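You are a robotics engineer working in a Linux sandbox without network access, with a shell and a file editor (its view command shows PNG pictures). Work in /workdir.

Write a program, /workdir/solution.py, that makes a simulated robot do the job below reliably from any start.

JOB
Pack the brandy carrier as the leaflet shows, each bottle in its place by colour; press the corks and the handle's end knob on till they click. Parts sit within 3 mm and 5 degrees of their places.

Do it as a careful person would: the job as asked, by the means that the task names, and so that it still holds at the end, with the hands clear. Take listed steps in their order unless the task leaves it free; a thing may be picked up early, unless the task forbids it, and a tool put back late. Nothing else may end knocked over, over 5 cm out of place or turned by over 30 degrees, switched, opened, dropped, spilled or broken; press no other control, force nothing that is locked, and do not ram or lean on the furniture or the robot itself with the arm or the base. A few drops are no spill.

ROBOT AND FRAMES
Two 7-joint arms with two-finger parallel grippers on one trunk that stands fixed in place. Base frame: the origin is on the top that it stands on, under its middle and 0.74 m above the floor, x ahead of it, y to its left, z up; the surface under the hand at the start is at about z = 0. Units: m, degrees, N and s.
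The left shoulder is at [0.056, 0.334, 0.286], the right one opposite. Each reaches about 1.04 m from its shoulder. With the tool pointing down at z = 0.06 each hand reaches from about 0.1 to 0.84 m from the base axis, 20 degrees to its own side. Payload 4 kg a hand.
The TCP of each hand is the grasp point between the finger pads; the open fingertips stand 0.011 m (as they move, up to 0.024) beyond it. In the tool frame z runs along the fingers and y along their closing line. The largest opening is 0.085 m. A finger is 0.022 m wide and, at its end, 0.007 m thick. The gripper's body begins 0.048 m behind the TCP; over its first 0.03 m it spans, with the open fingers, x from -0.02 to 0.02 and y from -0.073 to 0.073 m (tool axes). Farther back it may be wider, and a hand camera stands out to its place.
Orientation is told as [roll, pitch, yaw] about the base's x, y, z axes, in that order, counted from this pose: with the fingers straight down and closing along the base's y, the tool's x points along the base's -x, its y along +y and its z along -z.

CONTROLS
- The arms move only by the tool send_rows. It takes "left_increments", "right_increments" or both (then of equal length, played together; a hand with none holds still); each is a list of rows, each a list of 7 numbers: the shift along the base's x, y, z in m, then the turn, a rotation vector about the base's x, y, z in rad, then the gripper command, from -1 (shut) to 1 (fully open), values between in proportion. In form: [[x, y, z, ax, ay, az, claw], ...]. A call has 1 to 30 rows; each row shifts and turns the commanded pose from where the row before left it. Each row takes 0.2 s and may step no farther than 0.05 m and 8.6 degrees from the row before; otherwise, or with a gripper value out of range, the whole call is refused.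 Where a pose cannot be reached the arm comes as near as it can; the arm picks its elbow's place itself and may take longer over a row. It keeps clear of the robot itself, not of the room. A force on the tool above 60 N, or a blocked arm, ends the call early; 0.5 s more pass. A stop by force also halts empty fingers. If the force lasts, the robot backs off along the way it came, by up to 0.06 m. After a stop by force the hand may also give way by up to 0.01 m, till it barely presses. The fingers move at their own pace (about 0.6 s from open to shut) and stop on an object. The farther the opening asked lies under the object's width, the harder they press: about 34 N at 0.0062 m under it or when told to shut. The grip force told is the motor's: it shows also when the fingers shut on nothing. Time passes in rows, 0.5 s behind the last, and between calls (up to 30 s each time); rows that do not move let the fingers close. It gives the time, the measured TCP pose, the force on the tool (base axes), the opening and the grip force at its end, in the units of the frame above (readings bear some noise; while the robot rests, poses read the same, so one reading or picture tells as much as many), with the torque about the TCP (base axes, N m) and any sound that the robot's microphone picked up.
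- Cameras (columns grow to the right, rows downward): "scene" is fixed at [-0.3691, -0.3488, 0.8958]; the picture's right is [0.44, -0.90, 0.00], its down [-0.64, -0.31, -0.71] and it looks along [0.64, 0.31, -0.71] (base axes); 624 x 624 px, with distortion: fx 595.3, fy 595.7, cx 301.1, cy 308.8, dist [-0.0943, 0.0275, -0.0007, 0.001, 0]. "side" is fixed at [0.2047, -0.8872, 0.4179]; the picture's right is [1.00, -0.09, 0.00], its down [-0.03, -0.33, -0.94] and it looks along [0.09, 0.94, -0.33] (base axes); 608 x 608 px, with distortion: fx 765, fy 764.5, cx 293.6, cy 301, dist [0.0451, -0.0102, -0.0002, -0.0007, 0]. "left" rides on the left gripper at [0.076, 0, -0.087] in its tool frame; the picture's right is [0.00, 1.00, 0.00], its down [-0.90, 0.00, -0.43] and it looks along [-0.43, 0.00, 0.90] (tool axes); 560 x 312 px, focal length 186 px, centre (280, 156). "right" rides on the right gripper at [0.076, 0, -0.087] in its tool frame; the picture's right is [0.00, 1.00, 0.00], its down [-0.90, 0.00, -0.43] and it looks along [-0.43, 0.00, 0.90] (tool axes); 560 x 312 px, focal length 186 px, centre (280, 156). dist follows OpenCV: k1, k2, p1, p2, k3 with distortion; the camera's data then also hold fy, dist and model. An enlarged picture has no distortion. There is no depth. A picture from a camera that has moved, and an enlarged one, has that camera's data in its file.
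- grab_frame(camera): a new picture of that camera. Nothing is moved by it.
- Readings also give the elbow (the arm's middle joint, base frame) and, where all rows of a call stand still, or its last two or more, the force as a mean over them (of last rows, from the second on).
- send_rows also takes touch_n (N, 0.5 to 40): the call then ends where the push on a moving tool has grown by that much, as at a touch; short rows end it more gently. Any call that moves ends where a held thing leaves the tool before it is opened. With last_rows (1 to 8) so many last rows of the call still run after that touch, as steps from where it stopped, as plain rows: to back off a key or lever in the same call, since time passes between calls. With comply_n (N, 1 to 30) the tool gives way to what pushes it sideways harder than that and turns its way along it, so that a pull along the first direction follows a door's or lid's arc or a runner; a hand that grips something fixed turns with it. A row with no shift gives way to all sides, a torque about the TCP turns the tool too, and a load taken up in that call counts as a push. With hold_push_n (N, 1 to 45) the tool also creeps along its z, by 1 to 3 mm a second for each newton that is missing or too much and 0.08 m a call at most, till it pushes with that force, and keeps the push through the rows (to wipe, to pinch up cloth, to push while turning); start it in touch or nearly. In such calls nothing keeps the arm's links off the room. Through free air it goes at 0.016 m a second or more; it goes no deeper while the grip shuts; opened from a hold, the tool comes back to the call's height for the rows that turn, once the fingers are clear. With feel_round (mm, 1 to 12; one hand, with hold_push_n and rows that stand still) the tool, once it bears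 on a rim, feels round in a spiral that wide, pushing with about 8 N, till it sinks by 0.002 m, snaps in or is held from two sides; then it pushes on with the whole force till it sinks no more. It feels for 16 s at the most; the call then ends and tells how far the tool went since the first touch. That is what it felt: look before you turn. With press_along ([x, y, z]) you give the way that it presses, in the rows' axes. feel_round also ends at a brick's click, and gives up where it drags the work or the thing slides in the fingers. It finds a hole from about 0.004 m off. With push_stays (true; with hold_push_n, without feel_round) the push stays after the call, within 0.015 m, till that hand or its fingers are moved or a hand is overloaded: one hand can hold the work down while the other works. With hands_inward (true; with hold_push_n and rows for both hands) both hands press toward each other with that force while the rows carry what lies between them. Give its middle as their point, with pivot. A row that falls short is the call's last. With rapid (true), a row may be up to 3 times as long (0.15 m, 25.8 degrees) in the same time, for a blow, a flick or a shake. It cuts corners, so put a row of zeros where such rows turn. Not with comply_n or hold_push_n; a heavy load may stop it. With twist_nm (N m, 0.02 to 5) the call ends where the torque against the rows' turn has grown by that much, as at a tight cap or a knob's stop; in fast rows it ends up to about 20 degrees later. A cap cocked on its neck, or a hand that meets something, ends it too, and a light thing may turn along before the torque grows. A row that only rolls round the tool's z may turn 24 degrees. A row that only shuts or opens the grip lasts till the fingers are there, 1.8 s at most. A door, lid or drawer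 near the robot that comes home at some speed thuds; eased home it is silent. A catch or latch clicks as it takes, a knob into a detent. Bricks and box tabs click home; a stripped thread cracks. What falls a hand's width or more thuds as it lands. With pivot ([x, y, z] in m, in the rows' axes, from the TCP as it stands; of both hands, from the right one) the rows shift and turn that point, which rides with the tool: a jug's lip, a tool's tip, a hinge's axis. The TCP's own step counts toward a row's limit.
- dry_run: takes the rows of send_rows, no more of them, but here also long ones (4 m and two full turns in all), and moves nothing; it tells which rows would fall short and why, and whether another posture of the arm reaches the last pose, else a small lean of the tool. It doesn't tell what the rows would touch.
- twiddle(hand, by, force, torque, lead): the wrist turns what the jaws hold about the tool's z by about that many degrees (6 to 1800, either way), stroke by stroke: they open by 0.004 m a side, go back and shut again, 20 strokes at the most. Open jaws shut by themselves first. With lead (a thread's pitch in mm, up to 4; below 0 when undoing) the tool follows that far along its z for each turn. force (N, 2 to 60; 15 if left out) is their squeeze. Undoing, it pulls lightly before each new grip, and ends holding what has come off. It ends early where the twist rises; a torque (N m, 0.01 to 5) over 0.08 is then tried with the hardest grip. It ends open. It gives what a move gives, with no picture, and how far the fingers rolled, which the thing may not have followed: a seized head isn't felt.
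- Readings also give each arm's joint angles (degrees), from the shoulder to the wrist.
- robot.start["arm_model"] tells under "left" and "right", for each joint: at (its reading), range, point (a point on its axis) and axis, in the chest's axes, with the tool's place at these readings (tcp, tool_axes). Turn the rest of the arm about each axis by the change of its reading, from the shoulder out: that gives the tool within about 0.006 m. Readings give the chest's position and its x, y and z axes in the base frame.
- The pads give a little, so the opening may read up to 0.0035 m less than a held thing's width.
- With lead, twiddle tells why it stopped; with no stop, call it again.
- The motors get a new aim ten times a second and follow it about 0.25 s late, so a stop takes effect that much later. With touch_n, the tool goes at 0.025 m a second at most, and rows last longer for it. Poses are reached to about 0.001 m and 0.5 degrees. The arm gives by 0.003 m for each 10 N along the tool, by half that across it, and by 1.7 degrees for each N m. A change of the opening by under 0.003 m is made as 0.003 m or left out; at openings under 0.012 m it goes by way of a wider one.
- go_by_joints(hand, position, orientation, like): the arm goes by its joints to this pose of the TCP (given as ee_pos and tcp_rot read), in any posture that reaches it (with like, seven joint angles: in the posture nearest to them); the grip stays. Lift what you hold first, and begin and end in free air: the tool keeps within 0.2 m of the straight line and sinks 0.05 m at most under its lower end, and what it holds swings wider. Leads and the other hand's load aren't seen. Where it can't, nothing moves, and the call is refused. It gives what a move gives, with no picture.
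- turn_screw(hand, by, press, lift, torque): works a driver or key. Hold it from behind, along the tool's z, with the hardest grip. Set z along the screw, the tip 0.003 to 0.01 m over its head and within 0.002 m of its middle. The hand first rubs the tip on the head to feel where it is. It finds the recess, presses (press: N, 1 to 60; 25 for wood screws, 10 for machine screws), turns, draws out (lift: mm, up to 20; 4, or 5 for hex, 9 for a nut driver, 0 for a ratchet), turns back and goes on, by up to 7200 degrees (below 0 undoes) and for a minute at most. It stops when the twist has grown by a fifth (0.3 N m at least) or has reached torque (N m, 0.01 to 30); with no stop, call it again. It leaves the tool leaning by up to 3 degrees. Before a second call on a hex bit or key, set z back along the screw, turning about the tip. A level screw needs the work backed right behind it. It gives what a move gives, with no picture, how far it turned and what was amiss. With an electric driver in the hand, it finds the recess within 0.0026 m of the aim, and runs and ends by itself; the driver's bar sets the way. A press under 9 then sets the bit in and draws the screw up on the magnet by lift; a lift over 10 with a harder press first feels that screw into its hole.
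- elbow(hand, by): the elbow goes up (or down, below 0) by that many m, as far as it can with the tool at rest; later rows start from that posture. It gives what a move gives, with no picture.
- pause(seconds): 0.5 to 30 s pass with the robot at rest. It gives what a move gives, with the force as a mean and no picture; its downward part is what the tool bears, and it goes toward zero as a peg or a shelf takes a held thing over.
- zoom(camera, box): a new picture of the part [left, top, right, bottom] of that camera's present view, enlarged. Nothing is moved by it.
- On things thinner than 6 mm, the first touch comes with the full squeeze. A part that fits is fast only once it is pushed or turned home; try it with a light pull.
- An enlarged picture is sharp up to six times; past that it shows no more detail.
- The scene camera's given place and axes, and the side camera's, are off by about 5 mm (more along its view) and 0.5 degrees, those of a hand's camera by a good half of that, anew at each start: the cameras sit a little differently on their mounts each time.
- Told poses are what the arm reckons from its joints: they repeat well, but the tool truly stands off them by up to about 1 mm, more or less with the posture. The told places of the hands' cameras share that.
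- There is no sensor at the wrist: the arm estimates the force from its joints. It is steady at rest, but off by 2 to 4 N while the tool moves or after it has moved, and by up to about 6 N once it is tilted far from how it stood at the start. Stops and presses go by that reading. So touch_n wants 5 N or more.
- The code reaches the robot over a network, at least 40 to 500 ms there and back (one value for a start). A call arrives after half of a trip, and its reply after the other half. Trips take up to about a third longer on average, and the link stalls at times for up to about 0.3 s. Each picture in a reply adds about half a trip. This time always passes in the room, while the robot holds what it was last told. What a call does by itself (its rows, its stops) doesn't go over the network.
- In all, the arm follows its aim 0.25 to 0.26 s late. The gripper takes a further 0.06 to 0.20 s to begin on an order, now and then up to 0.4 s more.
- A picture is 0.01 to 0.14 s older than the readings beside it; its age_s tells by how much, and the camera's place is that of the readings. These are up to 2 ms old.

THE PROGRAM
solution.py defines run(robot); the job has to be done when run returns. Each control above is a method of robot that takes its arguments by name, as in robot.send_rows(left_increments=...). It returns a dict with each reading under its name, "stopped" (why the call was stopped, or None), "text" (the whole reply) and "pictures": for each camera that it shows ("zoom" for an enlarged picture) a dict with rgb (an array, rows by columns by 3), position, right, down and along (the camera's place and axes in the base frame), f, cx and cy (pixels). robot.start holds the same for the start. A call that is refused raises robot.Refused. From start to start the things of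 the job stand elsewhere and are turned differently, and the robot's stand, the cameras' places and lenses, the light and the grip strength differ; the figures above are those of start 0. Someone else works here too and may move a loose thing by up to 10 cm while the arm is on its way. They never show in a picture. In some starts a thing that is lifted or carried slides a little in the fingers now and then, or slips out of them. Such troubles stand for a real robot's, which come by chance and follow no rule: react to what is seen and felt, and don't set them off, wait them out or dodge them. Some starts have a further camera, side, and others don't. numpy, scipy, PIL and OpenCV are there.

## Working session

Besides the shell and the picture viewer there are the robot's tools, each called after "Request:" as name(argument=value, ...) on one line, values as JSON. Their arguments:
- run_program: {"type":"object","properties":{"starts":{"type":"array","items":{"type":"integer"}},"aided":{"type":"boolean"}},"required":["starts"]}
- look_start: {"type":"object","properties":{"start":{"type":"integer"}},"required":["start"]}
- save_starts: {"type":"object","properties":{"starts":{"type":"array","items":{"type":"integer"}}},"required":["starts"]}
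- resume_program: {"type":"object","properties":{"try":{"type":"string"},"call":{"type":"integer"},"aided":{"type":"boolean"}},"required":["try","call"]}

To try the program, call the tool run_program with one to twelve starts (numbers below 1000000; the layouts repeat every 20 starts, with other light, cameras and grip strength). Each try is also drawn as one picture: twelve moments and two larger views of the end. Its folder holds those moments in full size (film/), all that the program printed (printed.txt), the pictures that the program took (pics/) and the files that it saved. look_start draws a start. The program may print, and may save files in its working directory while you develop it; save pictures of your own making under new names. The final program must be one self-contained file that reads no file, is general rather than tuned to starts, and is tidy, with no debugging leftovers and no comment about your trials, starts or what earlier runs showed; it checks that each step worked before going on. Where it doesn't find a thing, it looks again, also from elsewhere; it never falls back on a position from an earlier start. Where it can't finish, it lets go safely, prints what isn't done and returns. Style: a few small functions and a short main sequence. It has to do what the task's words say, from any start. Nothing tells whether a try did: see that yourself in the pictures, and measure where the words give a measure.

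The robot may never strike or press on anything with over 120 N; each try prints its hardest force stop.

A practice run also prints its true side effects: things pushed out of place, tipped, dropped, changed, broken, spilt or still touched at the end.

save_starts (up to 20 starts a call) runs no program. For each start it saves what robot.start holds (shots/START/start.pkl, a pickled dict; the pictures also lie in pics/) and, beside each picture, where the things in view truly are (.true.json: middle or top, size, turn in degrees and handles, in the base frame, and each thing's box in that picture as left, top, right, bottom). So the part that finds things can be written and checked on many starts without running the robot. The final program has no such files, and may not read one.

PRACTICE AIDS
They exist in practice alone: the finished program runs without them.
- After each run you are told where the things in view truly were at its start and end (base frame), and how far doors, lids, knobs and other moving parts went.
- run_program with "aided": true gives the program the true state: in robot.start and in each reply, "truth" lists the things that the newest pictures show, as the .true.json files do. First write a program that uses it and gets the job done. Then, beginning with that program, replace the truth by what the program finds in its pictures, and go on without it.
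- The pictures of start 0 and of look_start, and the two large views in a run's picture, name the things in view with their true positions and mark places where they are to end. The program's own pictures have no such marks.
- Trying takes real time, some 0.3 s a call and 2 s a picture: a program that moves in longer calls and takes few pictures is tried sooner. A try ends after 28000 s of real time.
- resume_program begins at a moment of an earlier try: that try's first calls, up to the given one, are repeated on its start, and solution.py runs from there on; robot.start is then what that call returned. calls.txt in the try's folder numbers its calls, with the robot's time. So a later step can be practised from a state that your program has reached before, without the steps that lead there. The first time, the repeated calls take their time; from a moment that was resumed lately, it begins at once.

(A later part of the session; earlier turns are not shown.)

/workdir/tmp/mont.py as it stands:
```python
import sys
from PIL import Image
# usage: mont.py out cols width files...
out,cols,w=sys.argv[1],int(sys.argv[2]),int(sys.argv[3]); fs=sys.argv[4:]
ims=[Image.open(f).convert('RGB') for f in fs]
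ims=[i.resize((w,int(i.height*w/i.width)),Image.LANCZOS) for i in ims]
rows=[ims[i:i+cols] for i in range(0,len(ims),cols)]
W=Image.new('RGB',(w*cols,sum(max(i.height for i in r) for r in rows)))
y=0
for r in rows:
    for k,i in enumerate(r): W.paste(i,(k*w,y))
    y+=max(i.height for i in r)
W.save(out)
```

```bash
cd /workdir; cat runs/005_start1/printed.txt | cut -c12-330 | sed 's/ None / /; s/ 0.085. \[\]//' | head -62 | awk '{print substr($0,1,260)}' | sed 's/  */ /g'
```

```text
0.35 0.4 0.36] err [-0.3 -0.8 0.3] [-0.1 -0.2 -0. ] [-88.3, 25.1, -104.7, 97.2, 24.2, 89.3, 172.0] [0.3, 1.2, -1.5]
[ 0.3017 -0.1485 0.1224] err [-1.1 0.6 0.1] [-0.1 -0. -0. ] [8.4, 20.9, -35.9, 127.1, 20.3, 37.6, 91.1] [-0.7, 0.1, 3.1]
e [-1.45 0.73 1.37] [-0.1 -0.12 0.08]
[ 0.287 -0.1947 0.0652] err [ 0.5 0.2 -0.7] [ 0.2 0.2 -0.3] [-43.9, 51.8, -68.7, 145.0, 80.5, 22.8, -0.2] [-0.6, 0.9, 2.3]
e [0. 0.74 0.83] [ 0.12 0.05 -0.16]
[ 0.2621 -0.1544 0.0837] err [ 25.3 -36.9 -16.8] [ 21.5 -12.2 55.9] [-44.8, 66.7, -86.0, 145.1, 84.1, 45.5, -13.4] [-2.6, 1.2, 1.2] 0.0853 ['right hand out of reach, approached as far as the arm can: row 1 (row 1: joint 4 at its end (1 is at the shoulder); s
e [ 24.93 -36.46 -15.63] [ 21.43 -12.24 56.04]
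[ 0.2274 -0.1056 0.1654] err [ 61.2 -85.8 -98.7] [ 0.1 1.9 116.5] [-44.7, 66.6, -85.9, 145.1, 84.4, 45.4, -14.0] [-1.8, 0.7, 1.4] 0.0853 ['right hand out of reach, approached as far as the arm can: row 1 (row 1: joint 4 at its end (1 is at the shoulder); s
e [ 60.89 -85.25 -97.34] [ 0.03 1.83 116.53]
[ 0.287 -0.0812 0.0603] err [ 3.8 -109.2 4.7] [ 2.3 9.8 174.8] [-44.2, 67.2, -85.7, 145.0, 85.4, 46.0, -16.4] [-0.1, 2.3, 3.0] 0.0853 ['right hand out of reach, approached as far as the arm can: row 1 (row 1: joint 4 at its end (1 is at the shoulder)
e [ 3.45 -108.71 5.93] [ 2.07 9.78 174.9 ]
[ 0.287 -0.1601 0.1598] err [ 3.3 -109.6 4.6] [ 1.8 -105. 140.3] [-88.0, 103.1, -103.2, 130.9, 44.4, 64.4, 46.8] [-1.9, 2.2, 4.4]
e [ 2.95 -109.19 6.43] [ 1.74 -105.24 140.45]
[ 0.2995 -0.14 0.2192] err [ 3.8 -109.6 4.5] [ 78.9 2. 156.5] [-27.9, 81.6, -99.0, 91.3, 27.5, 114.4, 93.4] [-0.5, 1.8, 1.8]
e [ 3.04 -109.38 5.83] [ 78.87 2.07 156.57]
[ 0.3639 -0.15 0.0892] err [ 3.3 -109.2 4.2] [ 5.9 2.3 175.2] [-31.8, 76.6, -86.6, 100.8, 50.4, 94.5, 107.3] [-0.4, 1.1, 2.0]
 [ 2.85 -109.31 5.3 ] [ 5.71 2.22 175.29]
[ 0.42 -0.1758 0.1074] err [ 3.5 -109.6 3.8] [ -2.2 78.8 156.5] [6.6, 63.8, -54.9, 100.5, 63.8, 107.4, 174.3] [2.7, -3.7, 1.0]
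 [ 3.6 -109.71 5.47] [ -2.39 78.79 156.58]
[ 0.42 -0.1417 0.1197] err [ 2.3 -111.9 2.6] [ -2.4 126.4 121.3] [22.4, 69.9, -40.8, 88.8, 59.7, 117.5, 175.2] [2.9, -2.7, 2.1]
 [ 2.22 -112.37 4.33] [ -2.63 126.37 121.39]
[ 0.501 -0.1647 0.0752] err [ -40.3 -100.5 25. ] [ -4.3 37.3 171.1] [2.4, 73.1, -67.7, 93.2, 73.2, 117.3, 175.3] [1.3, -2.6, 1.6] 0.0853 ['right hand out of reach, approached as far as the arm can: row 4 (row 4: joint 6, 7 at its end (1 is at the shoulder
 [ -40.69 -101.11 26.23] [ -4.48 37.39 171.13]
[ 0.489 -0.11 0.1067] err [ -30.1 -153.2 -6. ] [-49.3 -47.3 -88.9] [3.5, 72.9, -65.5, 89.7, 70.7, 117.6, 175.5] [2.9, -2.7, 1.8] 0.0853 ['right hand out of reach, approached as far as the arm can: row 1 (row 1: joint 6, 7 at its end (1 is at the shoulder
 [ -29.9 -153.52 -4.68] [-49.28 -47.34 -88.84]
[ 0.501 -0.1122 0.1076] err [ -30.1 -153.2 -5.6] [-47.6 64.1 -79. ] [-17.1, 76.0, -52.8, 54.9, 22.4, 111.6, 148.4] [-1.5, 2.0, 3.1]
 [ -30.67 -153.4 -4.01] [-47.53 63.95 -78.9 ]
[ 0.5234 -0.1229 0.1034] err [ -30.4 -153.8 -6.6] [ 52.1 24.6 -96.3] [-61.8, 58.3, -53.6, 121.7, -27.4, 15.8, 99.0] [-0.5, 1.9, 3.1]
 [ -30.19 -153.69 -5.03] [ 52.16 24.55 -96.08]
[ 0.5315 -0.2476 0.1279] err [ -30.5 -154.4 -6.3] [ 37.7 33.1 -100.5] [-66.1, 55.5, -42.8, 100.4, -20.6, 50.4, 90.6] [0.3, 2.1, 2.0]
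[ -30.22 -154.03 -5.03] [ 37.7 33.06 -100.34]
[ 0.501 -0.2904 0.1153] err [ -30.9 -153.5 -6.3] [ 47.4 10.6 -101.4] [-96.4, 80.8, -76.9, 138.7, -44.9, -25.9, 82.4] [0.1, 1.0, 2.3]
[ -30.56 -153.31 -5.01] [ 47.5 10.6 -101.24]
[ 0.4752 -0.23 0.1034] err [ -5.7 -209.2 4.3] [ 27.3 -47.3 -30.3] [-91.3, 86.2, -83.8, 144.8, -41.8, -46.8, 72.7] [1.6, -0.4, 1.1] 0.0853 ['right hand out of reach, approached as far as the arm can: row 2 (row 2: joint 4 at its end (1 is at the shoulder
[ -5.58 -209.32 5.62] [ 27.34 -47.37 -30.25]
[ 0.3522 -0.269 0.0807] err [ 110.7 -174.6 25.9] [ 27.4 -47.3 -30.3] [-93.2, 87.0, -84.0, 145.0, -43.0, -46.1, 75.1] [0.2, 1.0, -0.5] 0.0853 ['right hand out of reach, approached as far as the arm can: row 1 (row 1: joint 4 at its end (1 is at the shoulder
 [ 110.75 -174.55 27.08] [ 27.45 -47.36 -30.23]
[ 0.3929 -0.2896 0.0999] err [ 73.3 -157. 7.5] [-21.5 -71.5 9.7] [-91.0, 84.5, -84.5, 144.9, -43.6, -48.4, 69.5] [0.3, -0.5, 1.9] 0.0853 ['right hand out of reach, approached as far as the arm can: row 1 (row 1: joint 4 at its end (1 is at the shoulder
 [ 73.52 -157.04 9.02] [-21.42 -71.64 9.83]
[ 0.3536 -0.3164 0.0622] err [ 72.7 -157.1 6.9] [58. -8.3 47.7] [-60.8, 94.3, -56.1, 51.3, 5.6, 113.6, 130.0] [-0.5, 3.7, 4.1]
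 [ 72.45 -156.55 8.33] [58. -8.42 47.72]
[ 0.35 -0.1 0.3 ] err [ 73.3 -156.7 6.7] [ 33.1 -54.2 40.5] [-94.5, 57.1, -91.8, 138.7, -44.4, 12.8, 106.4] [-2.6, 2.6, 3.8]
[0.1861 0.061 0.2694] err [ 215. -296. 33.5] [ 26.7 -41.9 44. ] [-93.1, 63.1, -97.5, 144.9, -46.1, 1.9, 107.7] [0.9, 2.3, 3.1] 0.0853 ['right hand out of reach, approached as far as the arm can: row 2 (row 2: joint 4 at its end (1 is at the shoulder); sh
ier [ 214.94 -295.71 35.16] [ 26.7 -42.03 44.14]
[ 0.262 -0.0121 0.2494] err [ 208.6 -290.5 34.8] [43.6 23. 36.9] [-38.2, 74.5, -70.0, 55.0, -1.5, 117.4, 100.7] [-1.0, 3.5, 3.7] 0.0853 ['right hand out of reach, approached as far as the arm can: row 12 (row 12: joint 6 at its end (1 is at the shoulder);
ier [ 208.23 -290.35 36.4 ] [43.66 23.05 37.04]
[0.2729 0.0719 0.2828] err [ 209. -290.6 34.9] [56.8 -4.9 23.9] [-53.4, 47.5, -66.5, 89.5, -14.7, 71.2, 71.1] [-1.4, 2.4, 3.7]
ier [ 209.34 -290.49 35.89] [56.74 -4.92 23.91]
[0.2729 0.0501 0.2828] err [ 209.4 -290.8 35.6] [ -5. -56.5 23.7] [-84.1, 17.3, -114.0, 139.0, -69.0, -29.9, 40.2] [1.4, 0.2, 2.6]
ier [ 209.45 -290.63 36.84] [ -4.98 -56.64 23.81]
[ 0.262 -0.0263 0.2647] err [ 209.1 -289.3 34.8] [-43.5 -42.4 9.7] [-84.4, 3.2, -109.5, 129.0, -111.6, -38.1, 31.6] [0.5, -1.2, 1.4]
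ier [ 208.85 -290.21 36.06] [-43.55 -42.48 9.77]
[0.3427 0.061 0.2887] err [ 208.9 -289.6 34.6] [ 41.7 -43.3 13.6] [-53.6, 76.9, -120.0, 100.9, -116.8, -67.7, 144.1] [-0.3, 1.8, 2.9]
ier [ 208.41 -289.05 36.19] [ 41.66 -43.36 13.59]
 [ 208.41 -289.54 36.06] [ 41.59 -43.4 13.5 ]
 [ 208.35 -289.55 36.05] [ 41.57 -43.42 13.5 ]
 [ 208.37 -289.66 36.23] [ 41.56 -43.43 13.5 ]
[0.3427 0.061 0.27 ] err [ 208.2 -289.7 35.4] [ 41.6 -43.4 13.4] [-54.2, 78.3, -118.5, 103.0, -115.1, -66.1, 143.6] [-1.9, 2.5, 3.3]
[0.3961 0.121 0.1987] err [ 208. -289.8 35. ] [ 29.2 -43.5 32.6] [-52.2, 86.5, -99.7, 122.0, -61.5, -38.1, 125.5] [-1.0, 2.5, 2.2]
le [ 208.07 -289.52 36.78] [ 29.23 -43.6 32.62]
[0.3961 0.121 0.27 ] err [ 208.2 -289.8 35.1] [ 29.1 -43.5 32.5] [-53.0, 76.8, -105.1, 118.1, -75.3, -37.0, 129.2] [-0.9, 2.3, 1.9]
[0.439 0.0576 0.2112] err [ 208.6 -290.4 36.1] [-43.5 -43.1 5.8] [-20.9, 65.4, -95.5, 103.7, -71.4, -98.0, 24.6] [0.3, -2.5, 1.9]
```

```bash
cd /workdir
cat > dev/probe.py <<'E'
import numpy as np, pickle, time
from scipy.spatial.transform import Rotation as Rot
np.set_printoptions(precision=4,suppress=True,linewidth=200)
F=np.diag([-1.,1,-1])
MOUNT=Rot.from_matrix(np.array([[0,1,0],[-0.9027,0,-0.4302],[-0.4302,0,0.9027]]).T).as_matrix(); T0=np.array([0.0762,0,-0.0868])
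def ori(phi,tilt=0):
    return Rot.from_euler('z',phi,degrees=True).as_matrix()@np.diag([1.,-1,-1])@Rot.from_euler('y',tilt,degrees=True).as_matrix()
def wrap(a): return (a+180)%360-180
class H:
    shots=[]
    def __init__(s,robot,h):
        s.robot,s.h,s.g=robot,h,1; s.r=robot.start; s.p,s.R=s.read(); s.S=np.array([0.06,0.33 if h=='left' else -0.33,0.2858])
    def read(s):
        return np.array(s.r[s.h+'_ee_pos']),Rot.from_euler('xyz',s.r[s.h+'_tcp_rot'],degrees=True).as_matrix()@F
    def ik(s,p,R):
        z=R[:,2]; W=p-0.3097*z; v=W-s.S; d=np.linalg.norm(v)
        if not 0.265<d<0.72: return None
        az=np.arctan2(v[1],v[0]); e=np.arcsin(v[2]/d)+np.arccos((0.4208**2+d*d-0.3143**2)/(2*0.4208*d))
        E=s.S+0.4208*np.array([np.cos(e)*np.cos(az),np.cos(e)*np.sin(az),np.sin(e)]); f=(W-E)/0.3143
        m=np.cross(f,z); m/=np.linalg.norm(m); n=np.array([-np.sin(az),np.cos(az),0])
        j=np.degrees([np.arctan2(np.cross(n,m)@f,n@m),np.arccos(f@z),np.arctan2(R[:,0]@m,R[:,0]@np.cross(z,m))])
        return (E,j) if abs(j[0])<100 and 12<j[1]<112 and abs(j[2])<170 else None
    def follow(s,poses,step=0.04,**k):
        rows=[]; p0,R0=s.p,s.R
        for p,R in poses:
            d=p-p0; w=Rot.from_matrix(R@R0.T).as_rotvec(); n=int(max(np.linalg.norm(d)/step,np.linalg.norm(w)/0.14))+1
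            rows+=[[*(d/n),*(w/n),s.g]]*n; p0,R0=p,R
        for i in range(0,len(rows),30):
            s.r=r=s.robot.send_rows(**{s.h+'_increments':rows[i:i+30]},**k)
            bad=r['stopped'] or 'out of reach' in r['text']
            if bad: break
        p1,R1=s.read(); s.p,s.R=(p1,R1) if bad or k else (p,R)
        q=s.ik(p,R)
        print('move',s.h[0],p.round(3),'err',((p1-p)*1000).round(1),np.round(r[s.h+'_joint angles']).astype(int),q and (q[1].round(),round(np.linalg.norm(q[0]-r[s.h+'_elbow']),2)),r['stopped'] or '',r[s.h+'_force'],[l for l in r['text'].split('\n') if not l.startswith(('left_','right_','chest','time','head','left j','right j'))] or '')
        return r
    def move(s,p,R=None,**k): return s.follow([(np.array(p,float),s.R if R is None else R)],**k)
    def polar(s,p,R):
        W=p-0.3097*R[:,2]-s.S; az=np.degrees(np.arctan2(W[1],W[0])); phi=np.degrees(np.arctan2(R[0,1],-R[1,1]))
        return np.array([az,np.hypot(*W[:2]),p[2],wrap(phi-az),np.degrees(np.arctan2(R[2,0],-R[2,2]))])
    def unpolar(s,q):
        R=ori(q[0]+q[3],q[4]); p=s.S+q[1]*np.array([np.cos(np.radians(q[0])),np.sin(np.radians(q[0])),0])+0.3097*R[:,2]; p[2]=q[2]; return p,R
    def go(s,p,R,z=0.22):
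        p=np.array(p,float); a,b=s.polar(s.p,s.R),s.polar(p,R); a[2]=max(a[2],z); b[2]=max(b[2],z)
        n=int(np.max(np.abs(b-a)/[4,0.03,0.03,6,6]))+2
        path=[s.unpolar(q) for q in np.linspace(a,b,n)]+[(p,R)]
        if not all(s.ik(*q) for q in path[n//2:]): print('INFEASIBLE',p); return False
        s.follow(path); return True
    def grip(s,w):
        s.g=w/0.0425-1; r=s.move(s.p); print('  grip',w,r[s.h+'_grip_width'],r[s.h+'_grip_force'],r['time'])
    def shot(s,tag,box=None):
        r=s.robot.zoom(camera=s.h,box=box) if box else s.robot.grab_frame(camera=s.h)
        c=r['pictures']['zoom' if box else s.h]
        H.shots.append(dict(c,tag=tag,hand=s.h,width=s.r[s.h+'_grip_width'],read=s.read(),cmd=(s.p,s.R)))
    def aim(s,tag,P,half):
        q=MOUNT.T@(s.R.T@(np.array(P)-s.p)-T0); u=280+186.2*q[0]/q[2]; v=156+186.2*q[1]/q[2]
        hh=min(max(186.2*half/q[2],26),156); w=hh*560/312; u=np.clip(u,w,560-w);v=np.clip(v,hh,312-hh)
        s.shot(tag,[int(u-w),int(v-hh),int(u+w),int(v+hh)])
    def fixed(s,tag,cam,P,half):
        c=s.robot.start['pictures'][cam]; d=np.array(P)-c['position']; z=d@c['along']; u=c['cx']+c['f']*(d@c['right'])/z; v=c['cy']+c['f']*(d@c['down'])/z; h=c['f']*half/z
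        r=s.robot.zoom(camera=cam,box=[int(u-h),int(v-h),int(u+h),int(v+h)]); H.shots.append(dict(r['pictures']['zoom'],tag=tag,hand=cam,tool=(s.p,s.R),width=s.r[s.h+'_grip_width']))
    def view(s,tag,P,half,phi,tilt,dist,z=0.15):
        R=ori(phi,tilt)
        if s.go(np.array(P)-R@(T0+dist*MOUNT@[0,-0.15,1]),R,z): s.aim(tag,P,half)
def save(): pickle.dump(H.shots,open('shots.pkl','wb'))
E
cat dev/probe.py - > solution.py <<'E'
def run(robot):
    L,R=H(robot,'left'),H(robot,'right')
    L.go([0.3,0.45,0.36],ori(90),0.36)
    R.go([0.3,-0.14,0.3],ori(90),0.3)
    C=[0.287,-0.14,0.016]
    for phi,tilt,d in ((150,0,0.2),(90,-15,0.17),(30,0,0.17),(-30,10,0.3),(-90,30,0.16),(-90,-10,0.24),(0,0,0.3),(180,30,0.2)): R.view('plate',C,0.06,phi,tilt,d)
    for phi,tilt,d in ((0,25,0.2),(90,0,0.17),(90,-20,0.18)): R.view('card',[0.42,-0.15,0.03],0.055,phi,tilt,d)
    for phi,tilt,d in ((90,25,0.16),(0,-10,0.17),(-90,-20,0.17),(150,0,0.17)): R.view('knob',[0.501,-0.11,0.026],0.025,phi,tilt,d)
    for phi,tilt,d in ((150,10,0.2),(90,25,0.2),(0,0,0.17)): R.view('rod',[0.501,-0.23,0.026],0.11 if phi==90 else 0.075,phi,tilt,d)
    for phi,tilt,d in ((0,0,0.16),(-60,-30,0.18),(120,25,0.16)): R.view('cork',[0.381,-0.269,0.013],0.025,phi,tilt,d)
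    for phi,tilt,d in ((0,25,0.31),(90,25,0.29),(45,0,0.31),(-45,0,0.31),(-90,-20,0.31),(0,-15,0.33)): R.view('carrier',[0.262,0.061,0.07],0.1,phi,tilt,d,0.24)
    R.aim('post',[0.192,0.06,0.15],0.03);R.aim('post',[0.332,0.062,0.15],0.03);R.aim('slot',[0.262,0.061,0.05],0.04)
    for phi,tilt,d in ((0,15,0.23),(-90,-25,0.25),(-150,-10,0.25)): R.view('bottle',[0.439,0.121,0.07],0.06,phi,tilt,d,0.24)
    for phi,tilt,d in ((0,-20,0.33),(-40,-25,0.3)):
        R.go([0.24,-0.06,0.27],ori(phi+180,-tilt),0.27); R.shot('pole')
    R.go([0.35,-0.1,0.15],ori(-90,0))
    for w in (0.085,0.024,0.003):
        R.grip(w); R.fixed('hand','side',R.p+[0,0,0.08],0.13); R.shot('fingers',[140,150,420,306])
    R.go([0.35,-0.1,0.15],ori(-5,0)); R.fixed('hand','side',R.p+[0,0,0.08],0.13)
    R.grip(0.03)
    R.go([0.263,0.0145,0.062],ori(1),0.25); R.grip(0)
    R.move([0.263,0.0145,0.075],step=0.005); R.fixed('lifted','side',[0.262,0.061,0.085],0.12)
    R.move([0.2155,0.061,0.075],ori(-89)); R.move([0.2155,0.061,0.062],step=0.005); R.grip(0.03); R.move([0.2155,0.061,0.3])
    save()
E
```

```text
(no output)
```

Request:
run_program(starts=[1])

```text
start 1: the program ran to its end; ended at 202 s after 95 calls; force stops 0; side effects: none; picture: runs/006_start1/film.png
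truly, at the start (base frame, m): bottle carrier middle [0.262, 0.061, 0.085], turned 1.0 degrees; divider card middle [0.42, -0.125, 0.029], turned 0.0 degrees; divider card middle [0.42, -0.175, 0.029], turned 0.0 degrees; plum brandy bottle middle [0.497, 0.393, 0.059], turned -100.0 degrees; quince brandy bottle middle [0.34, 0.437, 0.059], turned 61.0 degrees; sage brandy bottle middle [0.3, 0.277, 0.059], turned 66.0 degrees; cherry liqueur bottle middle [0.446, 0.201, 0.059], turned -24.0 degrees; walnut liqueur bottle middle [0.439, 0.121, 0.059], turned 165.0 degrees; fig brandy bottle middle [0.386, 0.289, 0.059], turned 158.0 degrees; handle rod middle [0.501, -0.25, 0.026], turned 0.0 degrees; cork middle [0.415, 0.064, 0.013], turned -16.0 degrees; cork middle [0.286, 0.185, 0.013], turned -36.0 degrees; cork middle [0.381, -0.269, 0.013], turned -155.0 degrees; cork middle [0.368, -0.022, 0.013], turned 112.0 degrees; cork middle [0.091, -0.117, 0.013], turned -156.0 degrees; cork middle [0.327, -0.38, 0.013], turned -126.0 degrees
truly, at the end (base frame, m): bottle carrier middle [0.195, 0.122, 0.085], turned 0.0 degrees; divider card middle [0.42, -0.125, 0.029], turned 0.0 degrees; divider card middle [0.42, -0.175, 0.029], turned 0.0 degrees; plum brandy bottle middle [0.497, 0.393, 0.059], turned -100.0 degrees; quince brandy bottle middle [0.34, 0.437, 0.059], turned 61.0 degrees; sage brandy bottle middle [0.3, 0.277, 0.059], turned 66.0 degrees; cherry liqueur bottle middle [0.446, 0.201, 0.059], turned -24.0 degrees; walnut liqueur bottle middle [0.439, 0.121, 0.059], turned 165.0 degrees; fig brandy bottle middle [0.386, 0.289, 0.059], turned 158.0 degrees; handle rod middle [0.501, -0.25, 0.026], turned 0.0 degrees; cork middle [0.415,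 0.064, 0.013], turned -16.0 degrees; cork middle [0.286, 0.185, 0.013], turned -36.0 degrees; cork middle [0.381, -0.269, 0.013], turned -155.0 degrees; cork middle [0.368, -0.022, 0.013], turned 112.0 degrees; cork middle [0.091, -0.117, 0.013], turned -156.0 degrees; cork middle [0.327, -0.38, 0.013], turned -126.0 degrees
1  3.6] [ 33  37 -36  78  28  64 137] (array([ -5.,  60., 155.]), np.float64(0.09))  [0.9, -0.2, 1.2] 
move r [ 0.24 -0.06  0.27] err [-0.4  0.1  3.3] [ 13  19 -40  98  -4  79 128] (array([ 14.,  80., 141.]), np.float64(0.07))  [-1.5, 0.1, 1.6] 
move r [ 0.24 -0.06  0.27] err [-0.5 -0.4  3.6] [  4  10 -34 109 -20  69 110] (array([ 25.,  71., 117.]), np.float64(0.04))  [-2.0, 0.6, 1.2] 
move r [ 0.35 -0.1   0.15] err [-0.8 -0.5  2. ] [  43   20    6  114   -3   46 -126] (array([  -0.,   45., -128.]), np.float64(0.01))  [-0.7, -0.2, 1.9] 
move r [ 0.35 -0.1   0.15] err [-0.7 -0.4  2.5] [  43   20    6  114   -3   46 -126] (array([  -0.,   45., -128.]), np.float64(0.01))  [-0.8, -0.2, 1.9] 
  grip 0.085 0.0853 0.0 177.9
move r [ 0.35 -0.1   0.15] err [-0.7 -0.4  2.4] [  43   20    6  114   -3   46 -126] (array([  -0.,   45., -128.]), np.float64(0.01))  [-0.7, -0.2, 1.9] 
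  grip 0.024 0.0239 0.1 180.0
move r [ 0.35 -0.1   0.15] err [-0.7 -0.4  2.4] [  43   20    6  114   -3   46 -126] (array([  -0.,   45., -128.]), np.float64(0.01))  [-0.8, -0.2, 1.9] 
  grip 0.003 0.0024 0.0 181.8
move r [ 0.35 -0.1   0.15] err [-1.2  0.3  2.9] [ 33  20  -8 114   4  46 -48] (array([ -0.,  45., -43.]), np.float64(0.02))  [-1.1, 0.5, 1.9] 
move r [ 0.35 -0.1   0.15] err [-0.8 -0.7  2.5] [ 33  20  -7 114   4  46 -48] (array([ -0.,  45., -43.]), np.float64(0.02))  [-0.5, 0.6, 2.1] 
  grip 0.03 0.0304 0.1 188.2
move r [0.263 0.014 0.062] err [-0.5  0.4  2.3] [ 52  34 -10 114  11  34 -69] (array([ -0.,  32., -58.]), np.float64(0.04))  [-0.7, -0.2, 2.1] 
move r [0.263 0.014 0.062] err [-1.  -0.5  2.7] [ 52  34 -10 114  11  33 -69] (array([ -0.,  32., -58.]), np.float64(0.04))  [0.2, -1.0, 1.0] 
  grip 0 0.0 25.6 193.0
move r [0.263 0.014 0.075] err [-0.3 -0.4  2.3] [ 52  32 -11 113  10  35 -69] (array([  0.,  35., -58.]), np.float64(0.04))  [-0.1, 0.4, 0.7] 
move r [0.216 0.061 0.075] err [-1.5  0.1  2.1] [  79   34   16  110  -14   38 -144] (array([  -0.,   37., -157.]), np.float64(0.04))  [1.5, -0.2, 0.8] 
move r [0.216 0.061 0.062] err [-1.2  0.6  2.4] [  79   35   15  111  -15   36 -144] (array([  -0.,   35., -157.]), np.float64(0.04))  [0.4, 0.3, 2.0] 
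move r [0.216 0.061 0.062] err [-1.3  0.6  2.3] [  79   35   15  111  -15   36 -144] (array([  -0.,   35., -157.]), np.float64(0.04))  [0.4, 0.3, 2.1] 
  grip 0.03 0.03 0.1 200.4
move r [0.216 0.061 0.3  ] err [-1.5  0.3  3. ] [  84   16   20   89   -6   76 -152] (array([   0.,   75., -157.]), np.float64(0.03))  [1.1, 0.8, 0.2]
```

```bash
cd /workdir; cat runs/006_start1/printed.txt | sed 's/np.float64//; s/array//; s/  */ /g' | head -36 | cut -c1-150; python3 - <<'E'
import pickle
from PIL import Image
S=pickle.load(open('runs/006_start1/shots.pkl','rb'))
for i,s in enumerate(S): Image.fromarray(s['rgb']).save(f'tmp/s{i:02d}.png')
print([(i,s['tag']) for i,s in enumerate(S)])
E
```

```text
move l [0.3 0.45 0.36] err [ 0.1 -0.2 0. ] [-20 -6 5 103 1 84 -64] (([ 0., 84., 63.]), (0.01)) [0.7, -0.1, -1.2] 
move r [ 0.3 -0.14 0.3 ] err [-0.1 0.2 0.5] [ 2 2 -38 106 2 72 50] (([ 0., 72., 52.]), (0.01)) [0.7, 0.2, 1.2] 
move r [ 0.302 -0.149 0.123] err [0.2 0. 1.2] [ 5 22 -39 127 22 38 90] (([ 0., 35., 113.]), (0.09)) [-0.1, -1.1, 0.7] 
move r [ 0.287 -0.145 0.098] err [-0.2 0.1 0.4] [ 34 28 -21 122 26 48 17] (([-14., 44., 29.]), (0.06)) [-0.1, 0.3, 1.0] 
move r [ 0.264 -0.153 0.094] err [0.7 0.4 1. ] [ 30 19 -12 135 8 27 -20] (([ 0., 26., -11.]), (0.03)) [0.9, 0.0, 1.4] 
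move r [ 0.267 -0.128 0.218] err [ 1.1 -0.2 2. ] [ 42 4 -13 122 13 55 -93] (([-12., 54., -92.]), (0.01)) [-1.0, -0.2, -0.5] 
move r [ 0.287 -0.081 0.06 ] err [ 1.1 -0.4 1.4] [ 60 44 0 103 16 61 -162] (([ -16., 61., -162.]), (0.01)) [0.7, -1.8, 1.8] 
move r [ 0.287 -0.16 0.16 ] err [ 0.2 -0.1 1.9] [ 24 7 -3 132 -14 37 -106] (([ 15., 37., -106.]), (0.01)) [0.0, 0.1, 0.8] 
move r [ 0.299 -0.14 0.219] err [0.2 0.2 1.7] [ 25 6 -14 117 2 56 -40] (([ -0., 56., -38.]), (0.02)) [0.7, -0.8, -0.6] 
move r [ 0.355 -0.14 0.1 ] err [ 0.5 -0.3 1.3] [ -8 55 -54 95 24 74 127] (([ 12., 70., 164.]), (0.2)) [-1.2, 0.4, 1.8] 
INFEASIBLE [ 0.3593 -0.15 0.1194]
move r [ 0.42 -0.176 0.108] err [ 0.5 -0.5 0.7] [ 5 30 -25 112 19 42 48] (([-0., 39., 67.]), (0.07)) [0.8, -0.5, 1.3] 
move r [ 0.42 -0.142 0.12 ] err [0.6 0.3 0.7] [ 26 37 -20 99 29 64 29] (([-18., 60., 40.]), (0.06)) [1.4, -0.9, 1.1] 
move r [ 0.501 -0.165 0.075] err [ 0.9 -0.1 1.3] [-21 46 -39 105 4 32 79] (([ 41., 40., 118.]), (0.14)) [0.2, 1.6, 1.9] 
move r [ 0.489 -0.11 0.107] err [ 0.5 -0.3 1. ] [ 23 42 -2 85 -3 62 -24] (([ 5., 62., -22.]), (0.01)) [0.2, 1.0, 2.7] 
move r [ 0.501 -0.112 0.108] err [ 0.6 -0.5 0.9] [ 20 35 10 102 -37 45 -76] (([ 30., 42., -82.]), (0.02)) [-1.8, 1.0, 2.8] 
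move r [ 0.524 -0.123 0.104] err [ 0.1 -1. 1.6] [ 2 45 -37 89 30 56 101] (([ 0., 51., 126.]), (0.12)) [-0.6, 0.8, 2.2] 
move r [ 0.532 -0.248 0.128] err [ 0.1 -0.5 0.8] [-17 46 -42 85 24 67 122] (([ 7., 63., 147.]), (0.13)) [-0.9, 0.4, 2.4] 
move r [ 0.501 -0.291 0.115] err [-0.2 -0.2 1.6] [-36 41 -37 102 -2 46 96] (([ 32., 52., 124.]), (0.12)) [-1.1, 0.5, 2.8] 
move r [ 0.475 -0.23 0.104] err [ 0.4 -0.9 1.4] [ 14 31 2 107 -2 42 -12] (([ -0., 42., -14.]), (0.0)) [0.0, -0.2, 2.4] 
move r [ 0.352 -0.269 0.081] err [-1.1 -1.5 1.3] [ 12 22 2 132 -2 26 -10] (([ 0., 26., -12.]), (0.0)) [-0.6, 0.0, 2.4] 
move r [ 0.393 -0.289 0.1 ] err [-0.3 -0.6 0.7] [ -6 36 10 110 -30 61 -24] (([ 26., 58., -29.]), (0.02)) [0.0, 0.5, 2.0] 
move r [ 0.409 -0.317 0.062] err [-1.1 -0.3 1.2] [-36 44 -34 109 4 48 124] (([ 23., 51., 151.]), (0.12)) [-1.1, 1.7, 2.2] 
move r [0.186 0.061 0.27 ] err [-0.9 -0.3 2.6] [ 89 15 -2 101 28 67 -104] (([ -28., 66., -103.]), (0.01)) [0.4, -1.4, 1.4] 
move r [ 0.262 -0.012 0.249] err [-0.7 -0.5 2.7] [ 31 2 -12 122 -27 42 64] (([28., 42., 66.]), (0.01)) [-1.3, 2.8, 1.2] 
move r [0.273 0.072 0.283] err [-0.1 -0.2 3.7] [ 59 21 -4 84 2 75 -19] (([ 0., 74., -17.]), (0.01)) [0.8, 0.1, 0.4] 
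move r [0.273 0.05 0.283] err [-0.1 0.5 3. ] [ 69 18 12 88 -4 74 -102] (([ -0., 73., -106.]), (0.01)) [1.0, 0.5, 1.5] 
move r [ 0.262 -0.026 0.265] err [-0.1 0.9 3.7] [ 62 0 18 118 -20 50 -123] (([ 19., 49., -123.]), (0.0)) [0.0, -0.4, 0.8] 
move r [0.343 0.061 0.289] err [-0. 0.4 2.7] [ 52 32 8 68 -15 92 -43] (([ 11., 90., -46.]), (0.01)) [-0.1, -0.9, 3.6] 
move r [0.396 0.121 0.199] err [0.3 0.1 3.5] [ 69 34 15 82 5 57 -60] (([-15., 58., -68.]), (0.03)) [1.4, -1.1, 1.9] 
move r [0.439 0.058 0.212] err [ 0.7 -0.9 4.1] [ 50 28 24 95 -42 53 -96] (([ 29., 47., -106.]), (0.05)) [-1.8, 0.3, 3.5] 
move r [0.418 0.109 0.223] err [-0.6 0.1 3.6] [ 33 37 -36 78 28 64 137] (([ -5., 60., 155.]), (0.09)) [0.9, -0.2, 1.2] 
move r [ 0.24 -0.06 0.27] err [-0.4 0.1 3.3] [ 13 19 -40 98 -4 79 128] (([ 14., 80., 141.]), (0.07)) [-1.5, 0.1, 1.6] 
move r [ 0.24 -0.06 0.27] err [-0.5 -0.4 3.6] [ 4 10 -34 109 -20 69 110] (([ 25., 71., 117.]), (0.04)) [-2.0, 0.6, 1.2] 
move r [ 0.35 -0.1 0.15] err [-0.8 -0.5 2. ] [ 43 20 6 114 -3 46 -126] (([ -0., 45., -128.]), (0.01)) [-0.7, -0.2, 1.9] 
move r [ 0.35 -0.1 0.15] err [-0.7 -0.4 2.5] [ 43 20 6 114 -3 46 -126] (([ -0., 45., -128.]), (0.01)) [-0.8, -0.2, 1.9] 
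[(0, 'plate'), (1, 'plate'), (2, 'plate'), (3, 'plate'), (4, 'plate'), (5, 'plate'), (6, 'plate'), (7, 'plate'), (8, 'card'), (9, 'card'), (10, 'knob'), (11, 'knob'), (12, 'knob'), (13, 'knob'), (14, 'rod'), (15, 'rod'), (16, 'rod'), (17, 'cork'), (18, 'cork'), (19, 'cork'), (20, 'carrier'), (21, 'carrier'), (22, 'carrier'), (23, 'carrier'), (24, 'carrier'), (25, 'carrier'), (26, 'post'), (27, 'post'), (28, 'slot'), (29, 'bottle'), (30, 'bottle'), (31, 'bottle'), (32, 'pole'), (33, 'pole'), (34, 'hand'), (35, 'fingers'), (36, 'hand'), (37, 'fingers'), (38, 'hand'), (39, 'fingers'), (40, 'hand'), (41, 'lifted')]
```

```bash
cd /workdir/tmp; python3 mont.py a.png 3 560 s08.png s09.png s11.png s12.png s15.png s18.png s20.png s21.png s24.png s26.png s28.png s30.png s32.png s33.png s37.png; python3 mont.py b.png 4 456 s34.png s38.png s40.png s41.png
```

```text
(no output)
```

View /workdir/tmp/a.png

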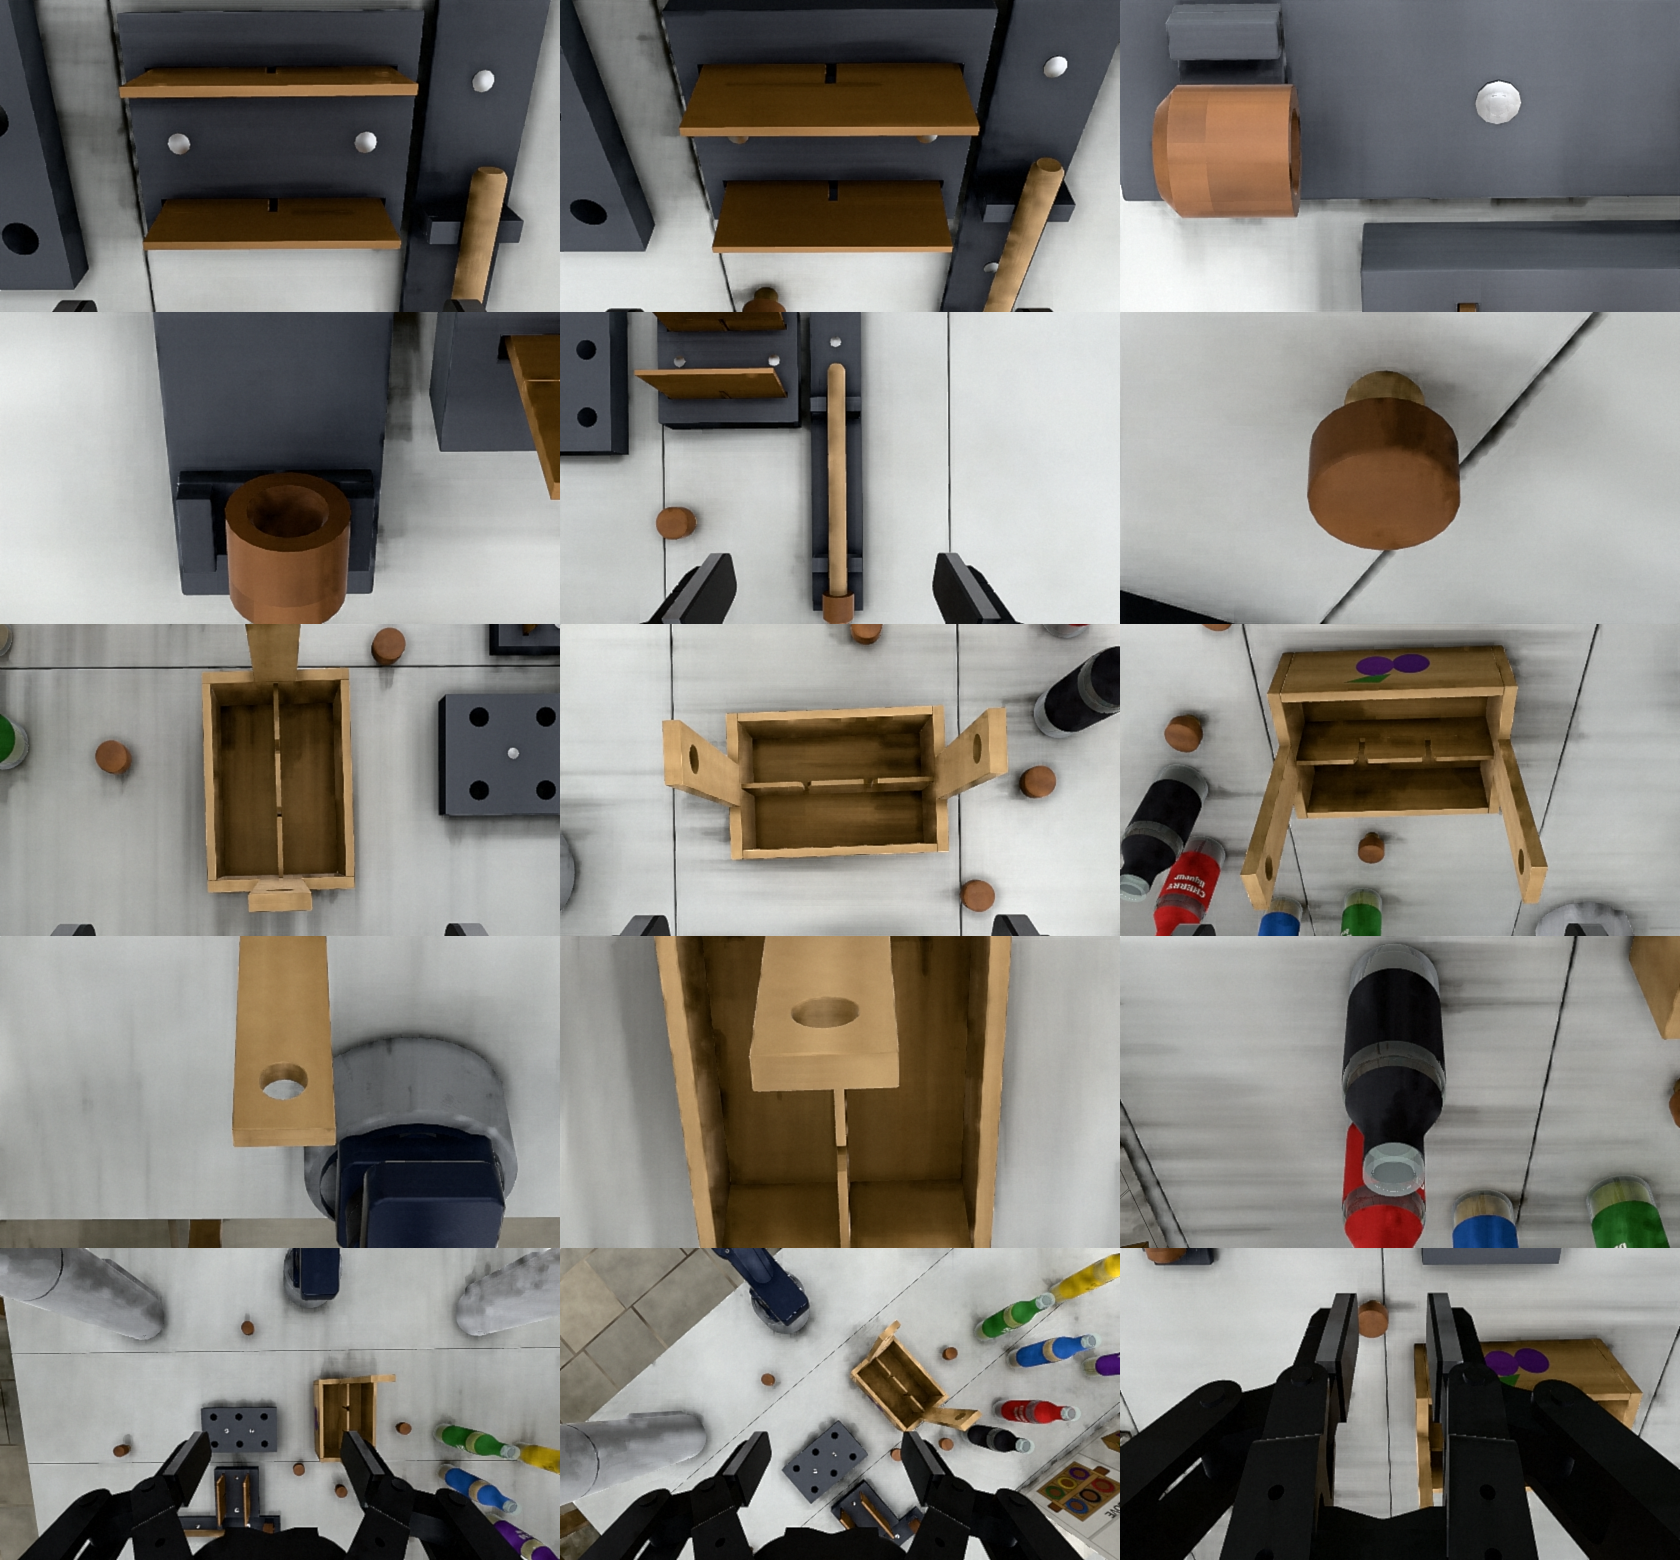

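View /workdir/tmp/b.png

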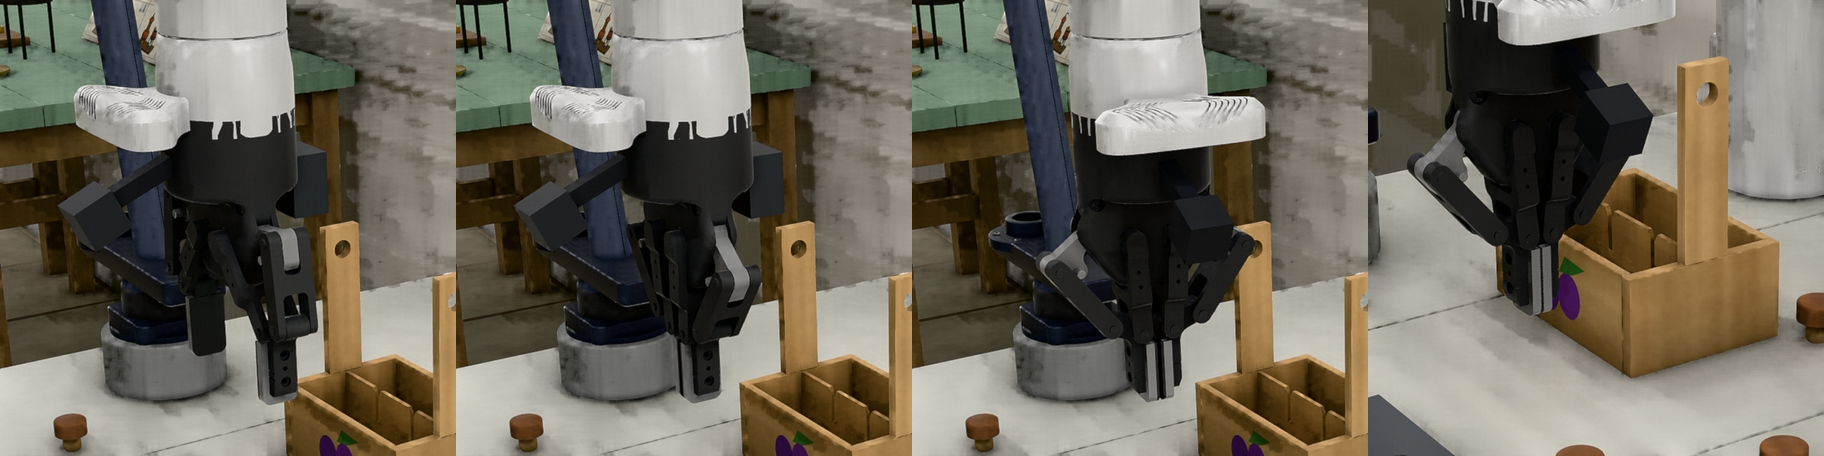

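```bash
cd /workdir
cat > dev/cal2.py <<'E'
import pickle,numpy as np,cv2
from scipy.spatial.transform import Rotation as Rot
from scipy.optimize import least_squares
np.set_printoptions(precision=3,suppress=True,linewidth=200)
ALL=pickle.load(open('/workdir/runs/006_start1/shots.pkl','rb')); S=ALL[:8]
def campose(c,x=np.zeros(6)):
    p,R=np.array(c['position']),Rot.from_matrix(np.array([c['right'],c['down'],c['along']]).T).as_matrix()
    return p+R@x[:3],R@Rot.from_rotvec(x[3:6]).as_matrix()
def calib(off,verbose=True):
  obs=[]
  H=np.array([[0.287+a,-0.14+b,0.016] for a in(-0.0275,0.0275) for b in (-0.05,0,0.05)])
  for i,c in enumerate(S):
    g=cv2.GaussianBlur(c['rgb'].astype(np.float32).mean(2),(0,0),0.8)
    n,l,stt,ce=cv2.connectedComponentsWithStats((g<40).astype(np.uint8))
    p,R=campose(c)
    for k in range(1,n):
        x,y,w,h,a=stt[k]
        if 300<a<2000 and a>0.68*w*h and x>0 and y>0 and y+h<311 and 0.6<w/h<1.6:
            u,v=ce[k]+off; d=R@[(u-c['cx'])/c['f'],(v-c['cy'])/c['f'],1]; P=p+d*(0.016-p[2])/d[2]
            j=np.argmin(np.linalg.norm(H-P,axis=1))
            if np.linalg.norm(H[j]-P)<0.01: obs.append((i,u,v,j))
  def res(x):
    out=[]
    for i,u,v,k in obs:
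        p,R=campose(S[i],x); c=S[i]
        q=R.T@(np.array([x[7+2*k],x[8+2*k],x[6]])-p)
        out+=[(q[0]/q[2]-(u-c['cx'])/c['f'])*q[2]*1000,(q[1]/q[2]-(v-c['cy'])/c['f'])*q[2]*1000]
    return np.r_[out,x[:3]/0.003*0.05,x[3:6]/0.005*0.05]
  r=least_squares(res,np.r_[np.zeros(6),0.016,H[:,:2].ravel()])
  if verbose:
    print(len(obs),'rms',r.fun[:-6].std(),'t',r.x[:3]*1000,'w',np.degrees(r.x[3:6]),'z',r.x[6]);print(r.x[7:].reshape(-1,2).T*1000)
    e=r.fun[:-6].reshape(-1,2); print([e[[o[0]==i for o in obs]].mean(0) for i in range(8)])
  return r.x[:6]
if __name__=='__main__':
  calib(0);calib(0.5)
  MOUNT=Rot.from_matrix(np.array([[0,1,0],[-0.9027,0,-0.4302],[-0.4302,0,0.9027]]).T).as_matrix(); T0=np.array([0.0762,0,-0.0868])
  A=[];b=[];W=[]
  for c in ALL:
    if c['hand']=='right':
        p,R=campose(c); pr,Rr=c['read']; Rt=R@MOUNT.T; A.append(np.c_[Rt,np.eye(3)]); b.append(p-pr); W.append(Rot.from_matrix(Rr.T@Rt).as_rotvec(degrees=True))
  x=np.linalg.lstsq(np.vstack(A),np.hstack(b),rcond=None)[0]; print(x*1000,(np.vstack(A)@x-np.hstack(b)).std()*1000,np.mean(W,0),np.std(W,0))
E
python3 dev/cal2.py
```

```text
42 rms 0.09955812132483431 t [3.23  1.855 0.603] w [-0.067 -0.065 -0.321] z 0.0191442289336877
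[[ 260.3    259.871  259.405  315.285  314.867  314.412]
 [-190.524 -140.544  -90.561 -190.061 -140.081  -90.094]]
[array([-0.044,  0.006]), array([-0.019,  0.045]), array([0.072, 0.077]), array([-0.001,  0.143]), array([-0.081,  0.008]), array([-0.155, -0.169]), array([ 0.01 , -0.061]), array([ 0.164, -0.076])]
42 rms 0.09985555089760939 t [3.042 1.666 0.577] w [-0.067 -0.056 -0.39 ] z 0.019159055188152536
[[ 260.363  259.868  259.341  315.357  314.873  314.353]
 [-190.566 -140.58   -90.589 -190.026 -140.042  -90.055]]
[array([-0.041,  0.009]), array([-0.024,  0.037]), array([0.074, 0.077]), array([-0.001,  0.144]), array([-0.083,  0.007]), array([-0.158, -0.17 ]), array([ 0.013, -0.057]), array([ 0.165, -0.077])]
[ 76.221   0.129 -86.652  -0.281  -0.007   1.491] 0.2833027410072185 [ 0.005  0.02  -0.09 ] [0.073 0.086 0.048]
```

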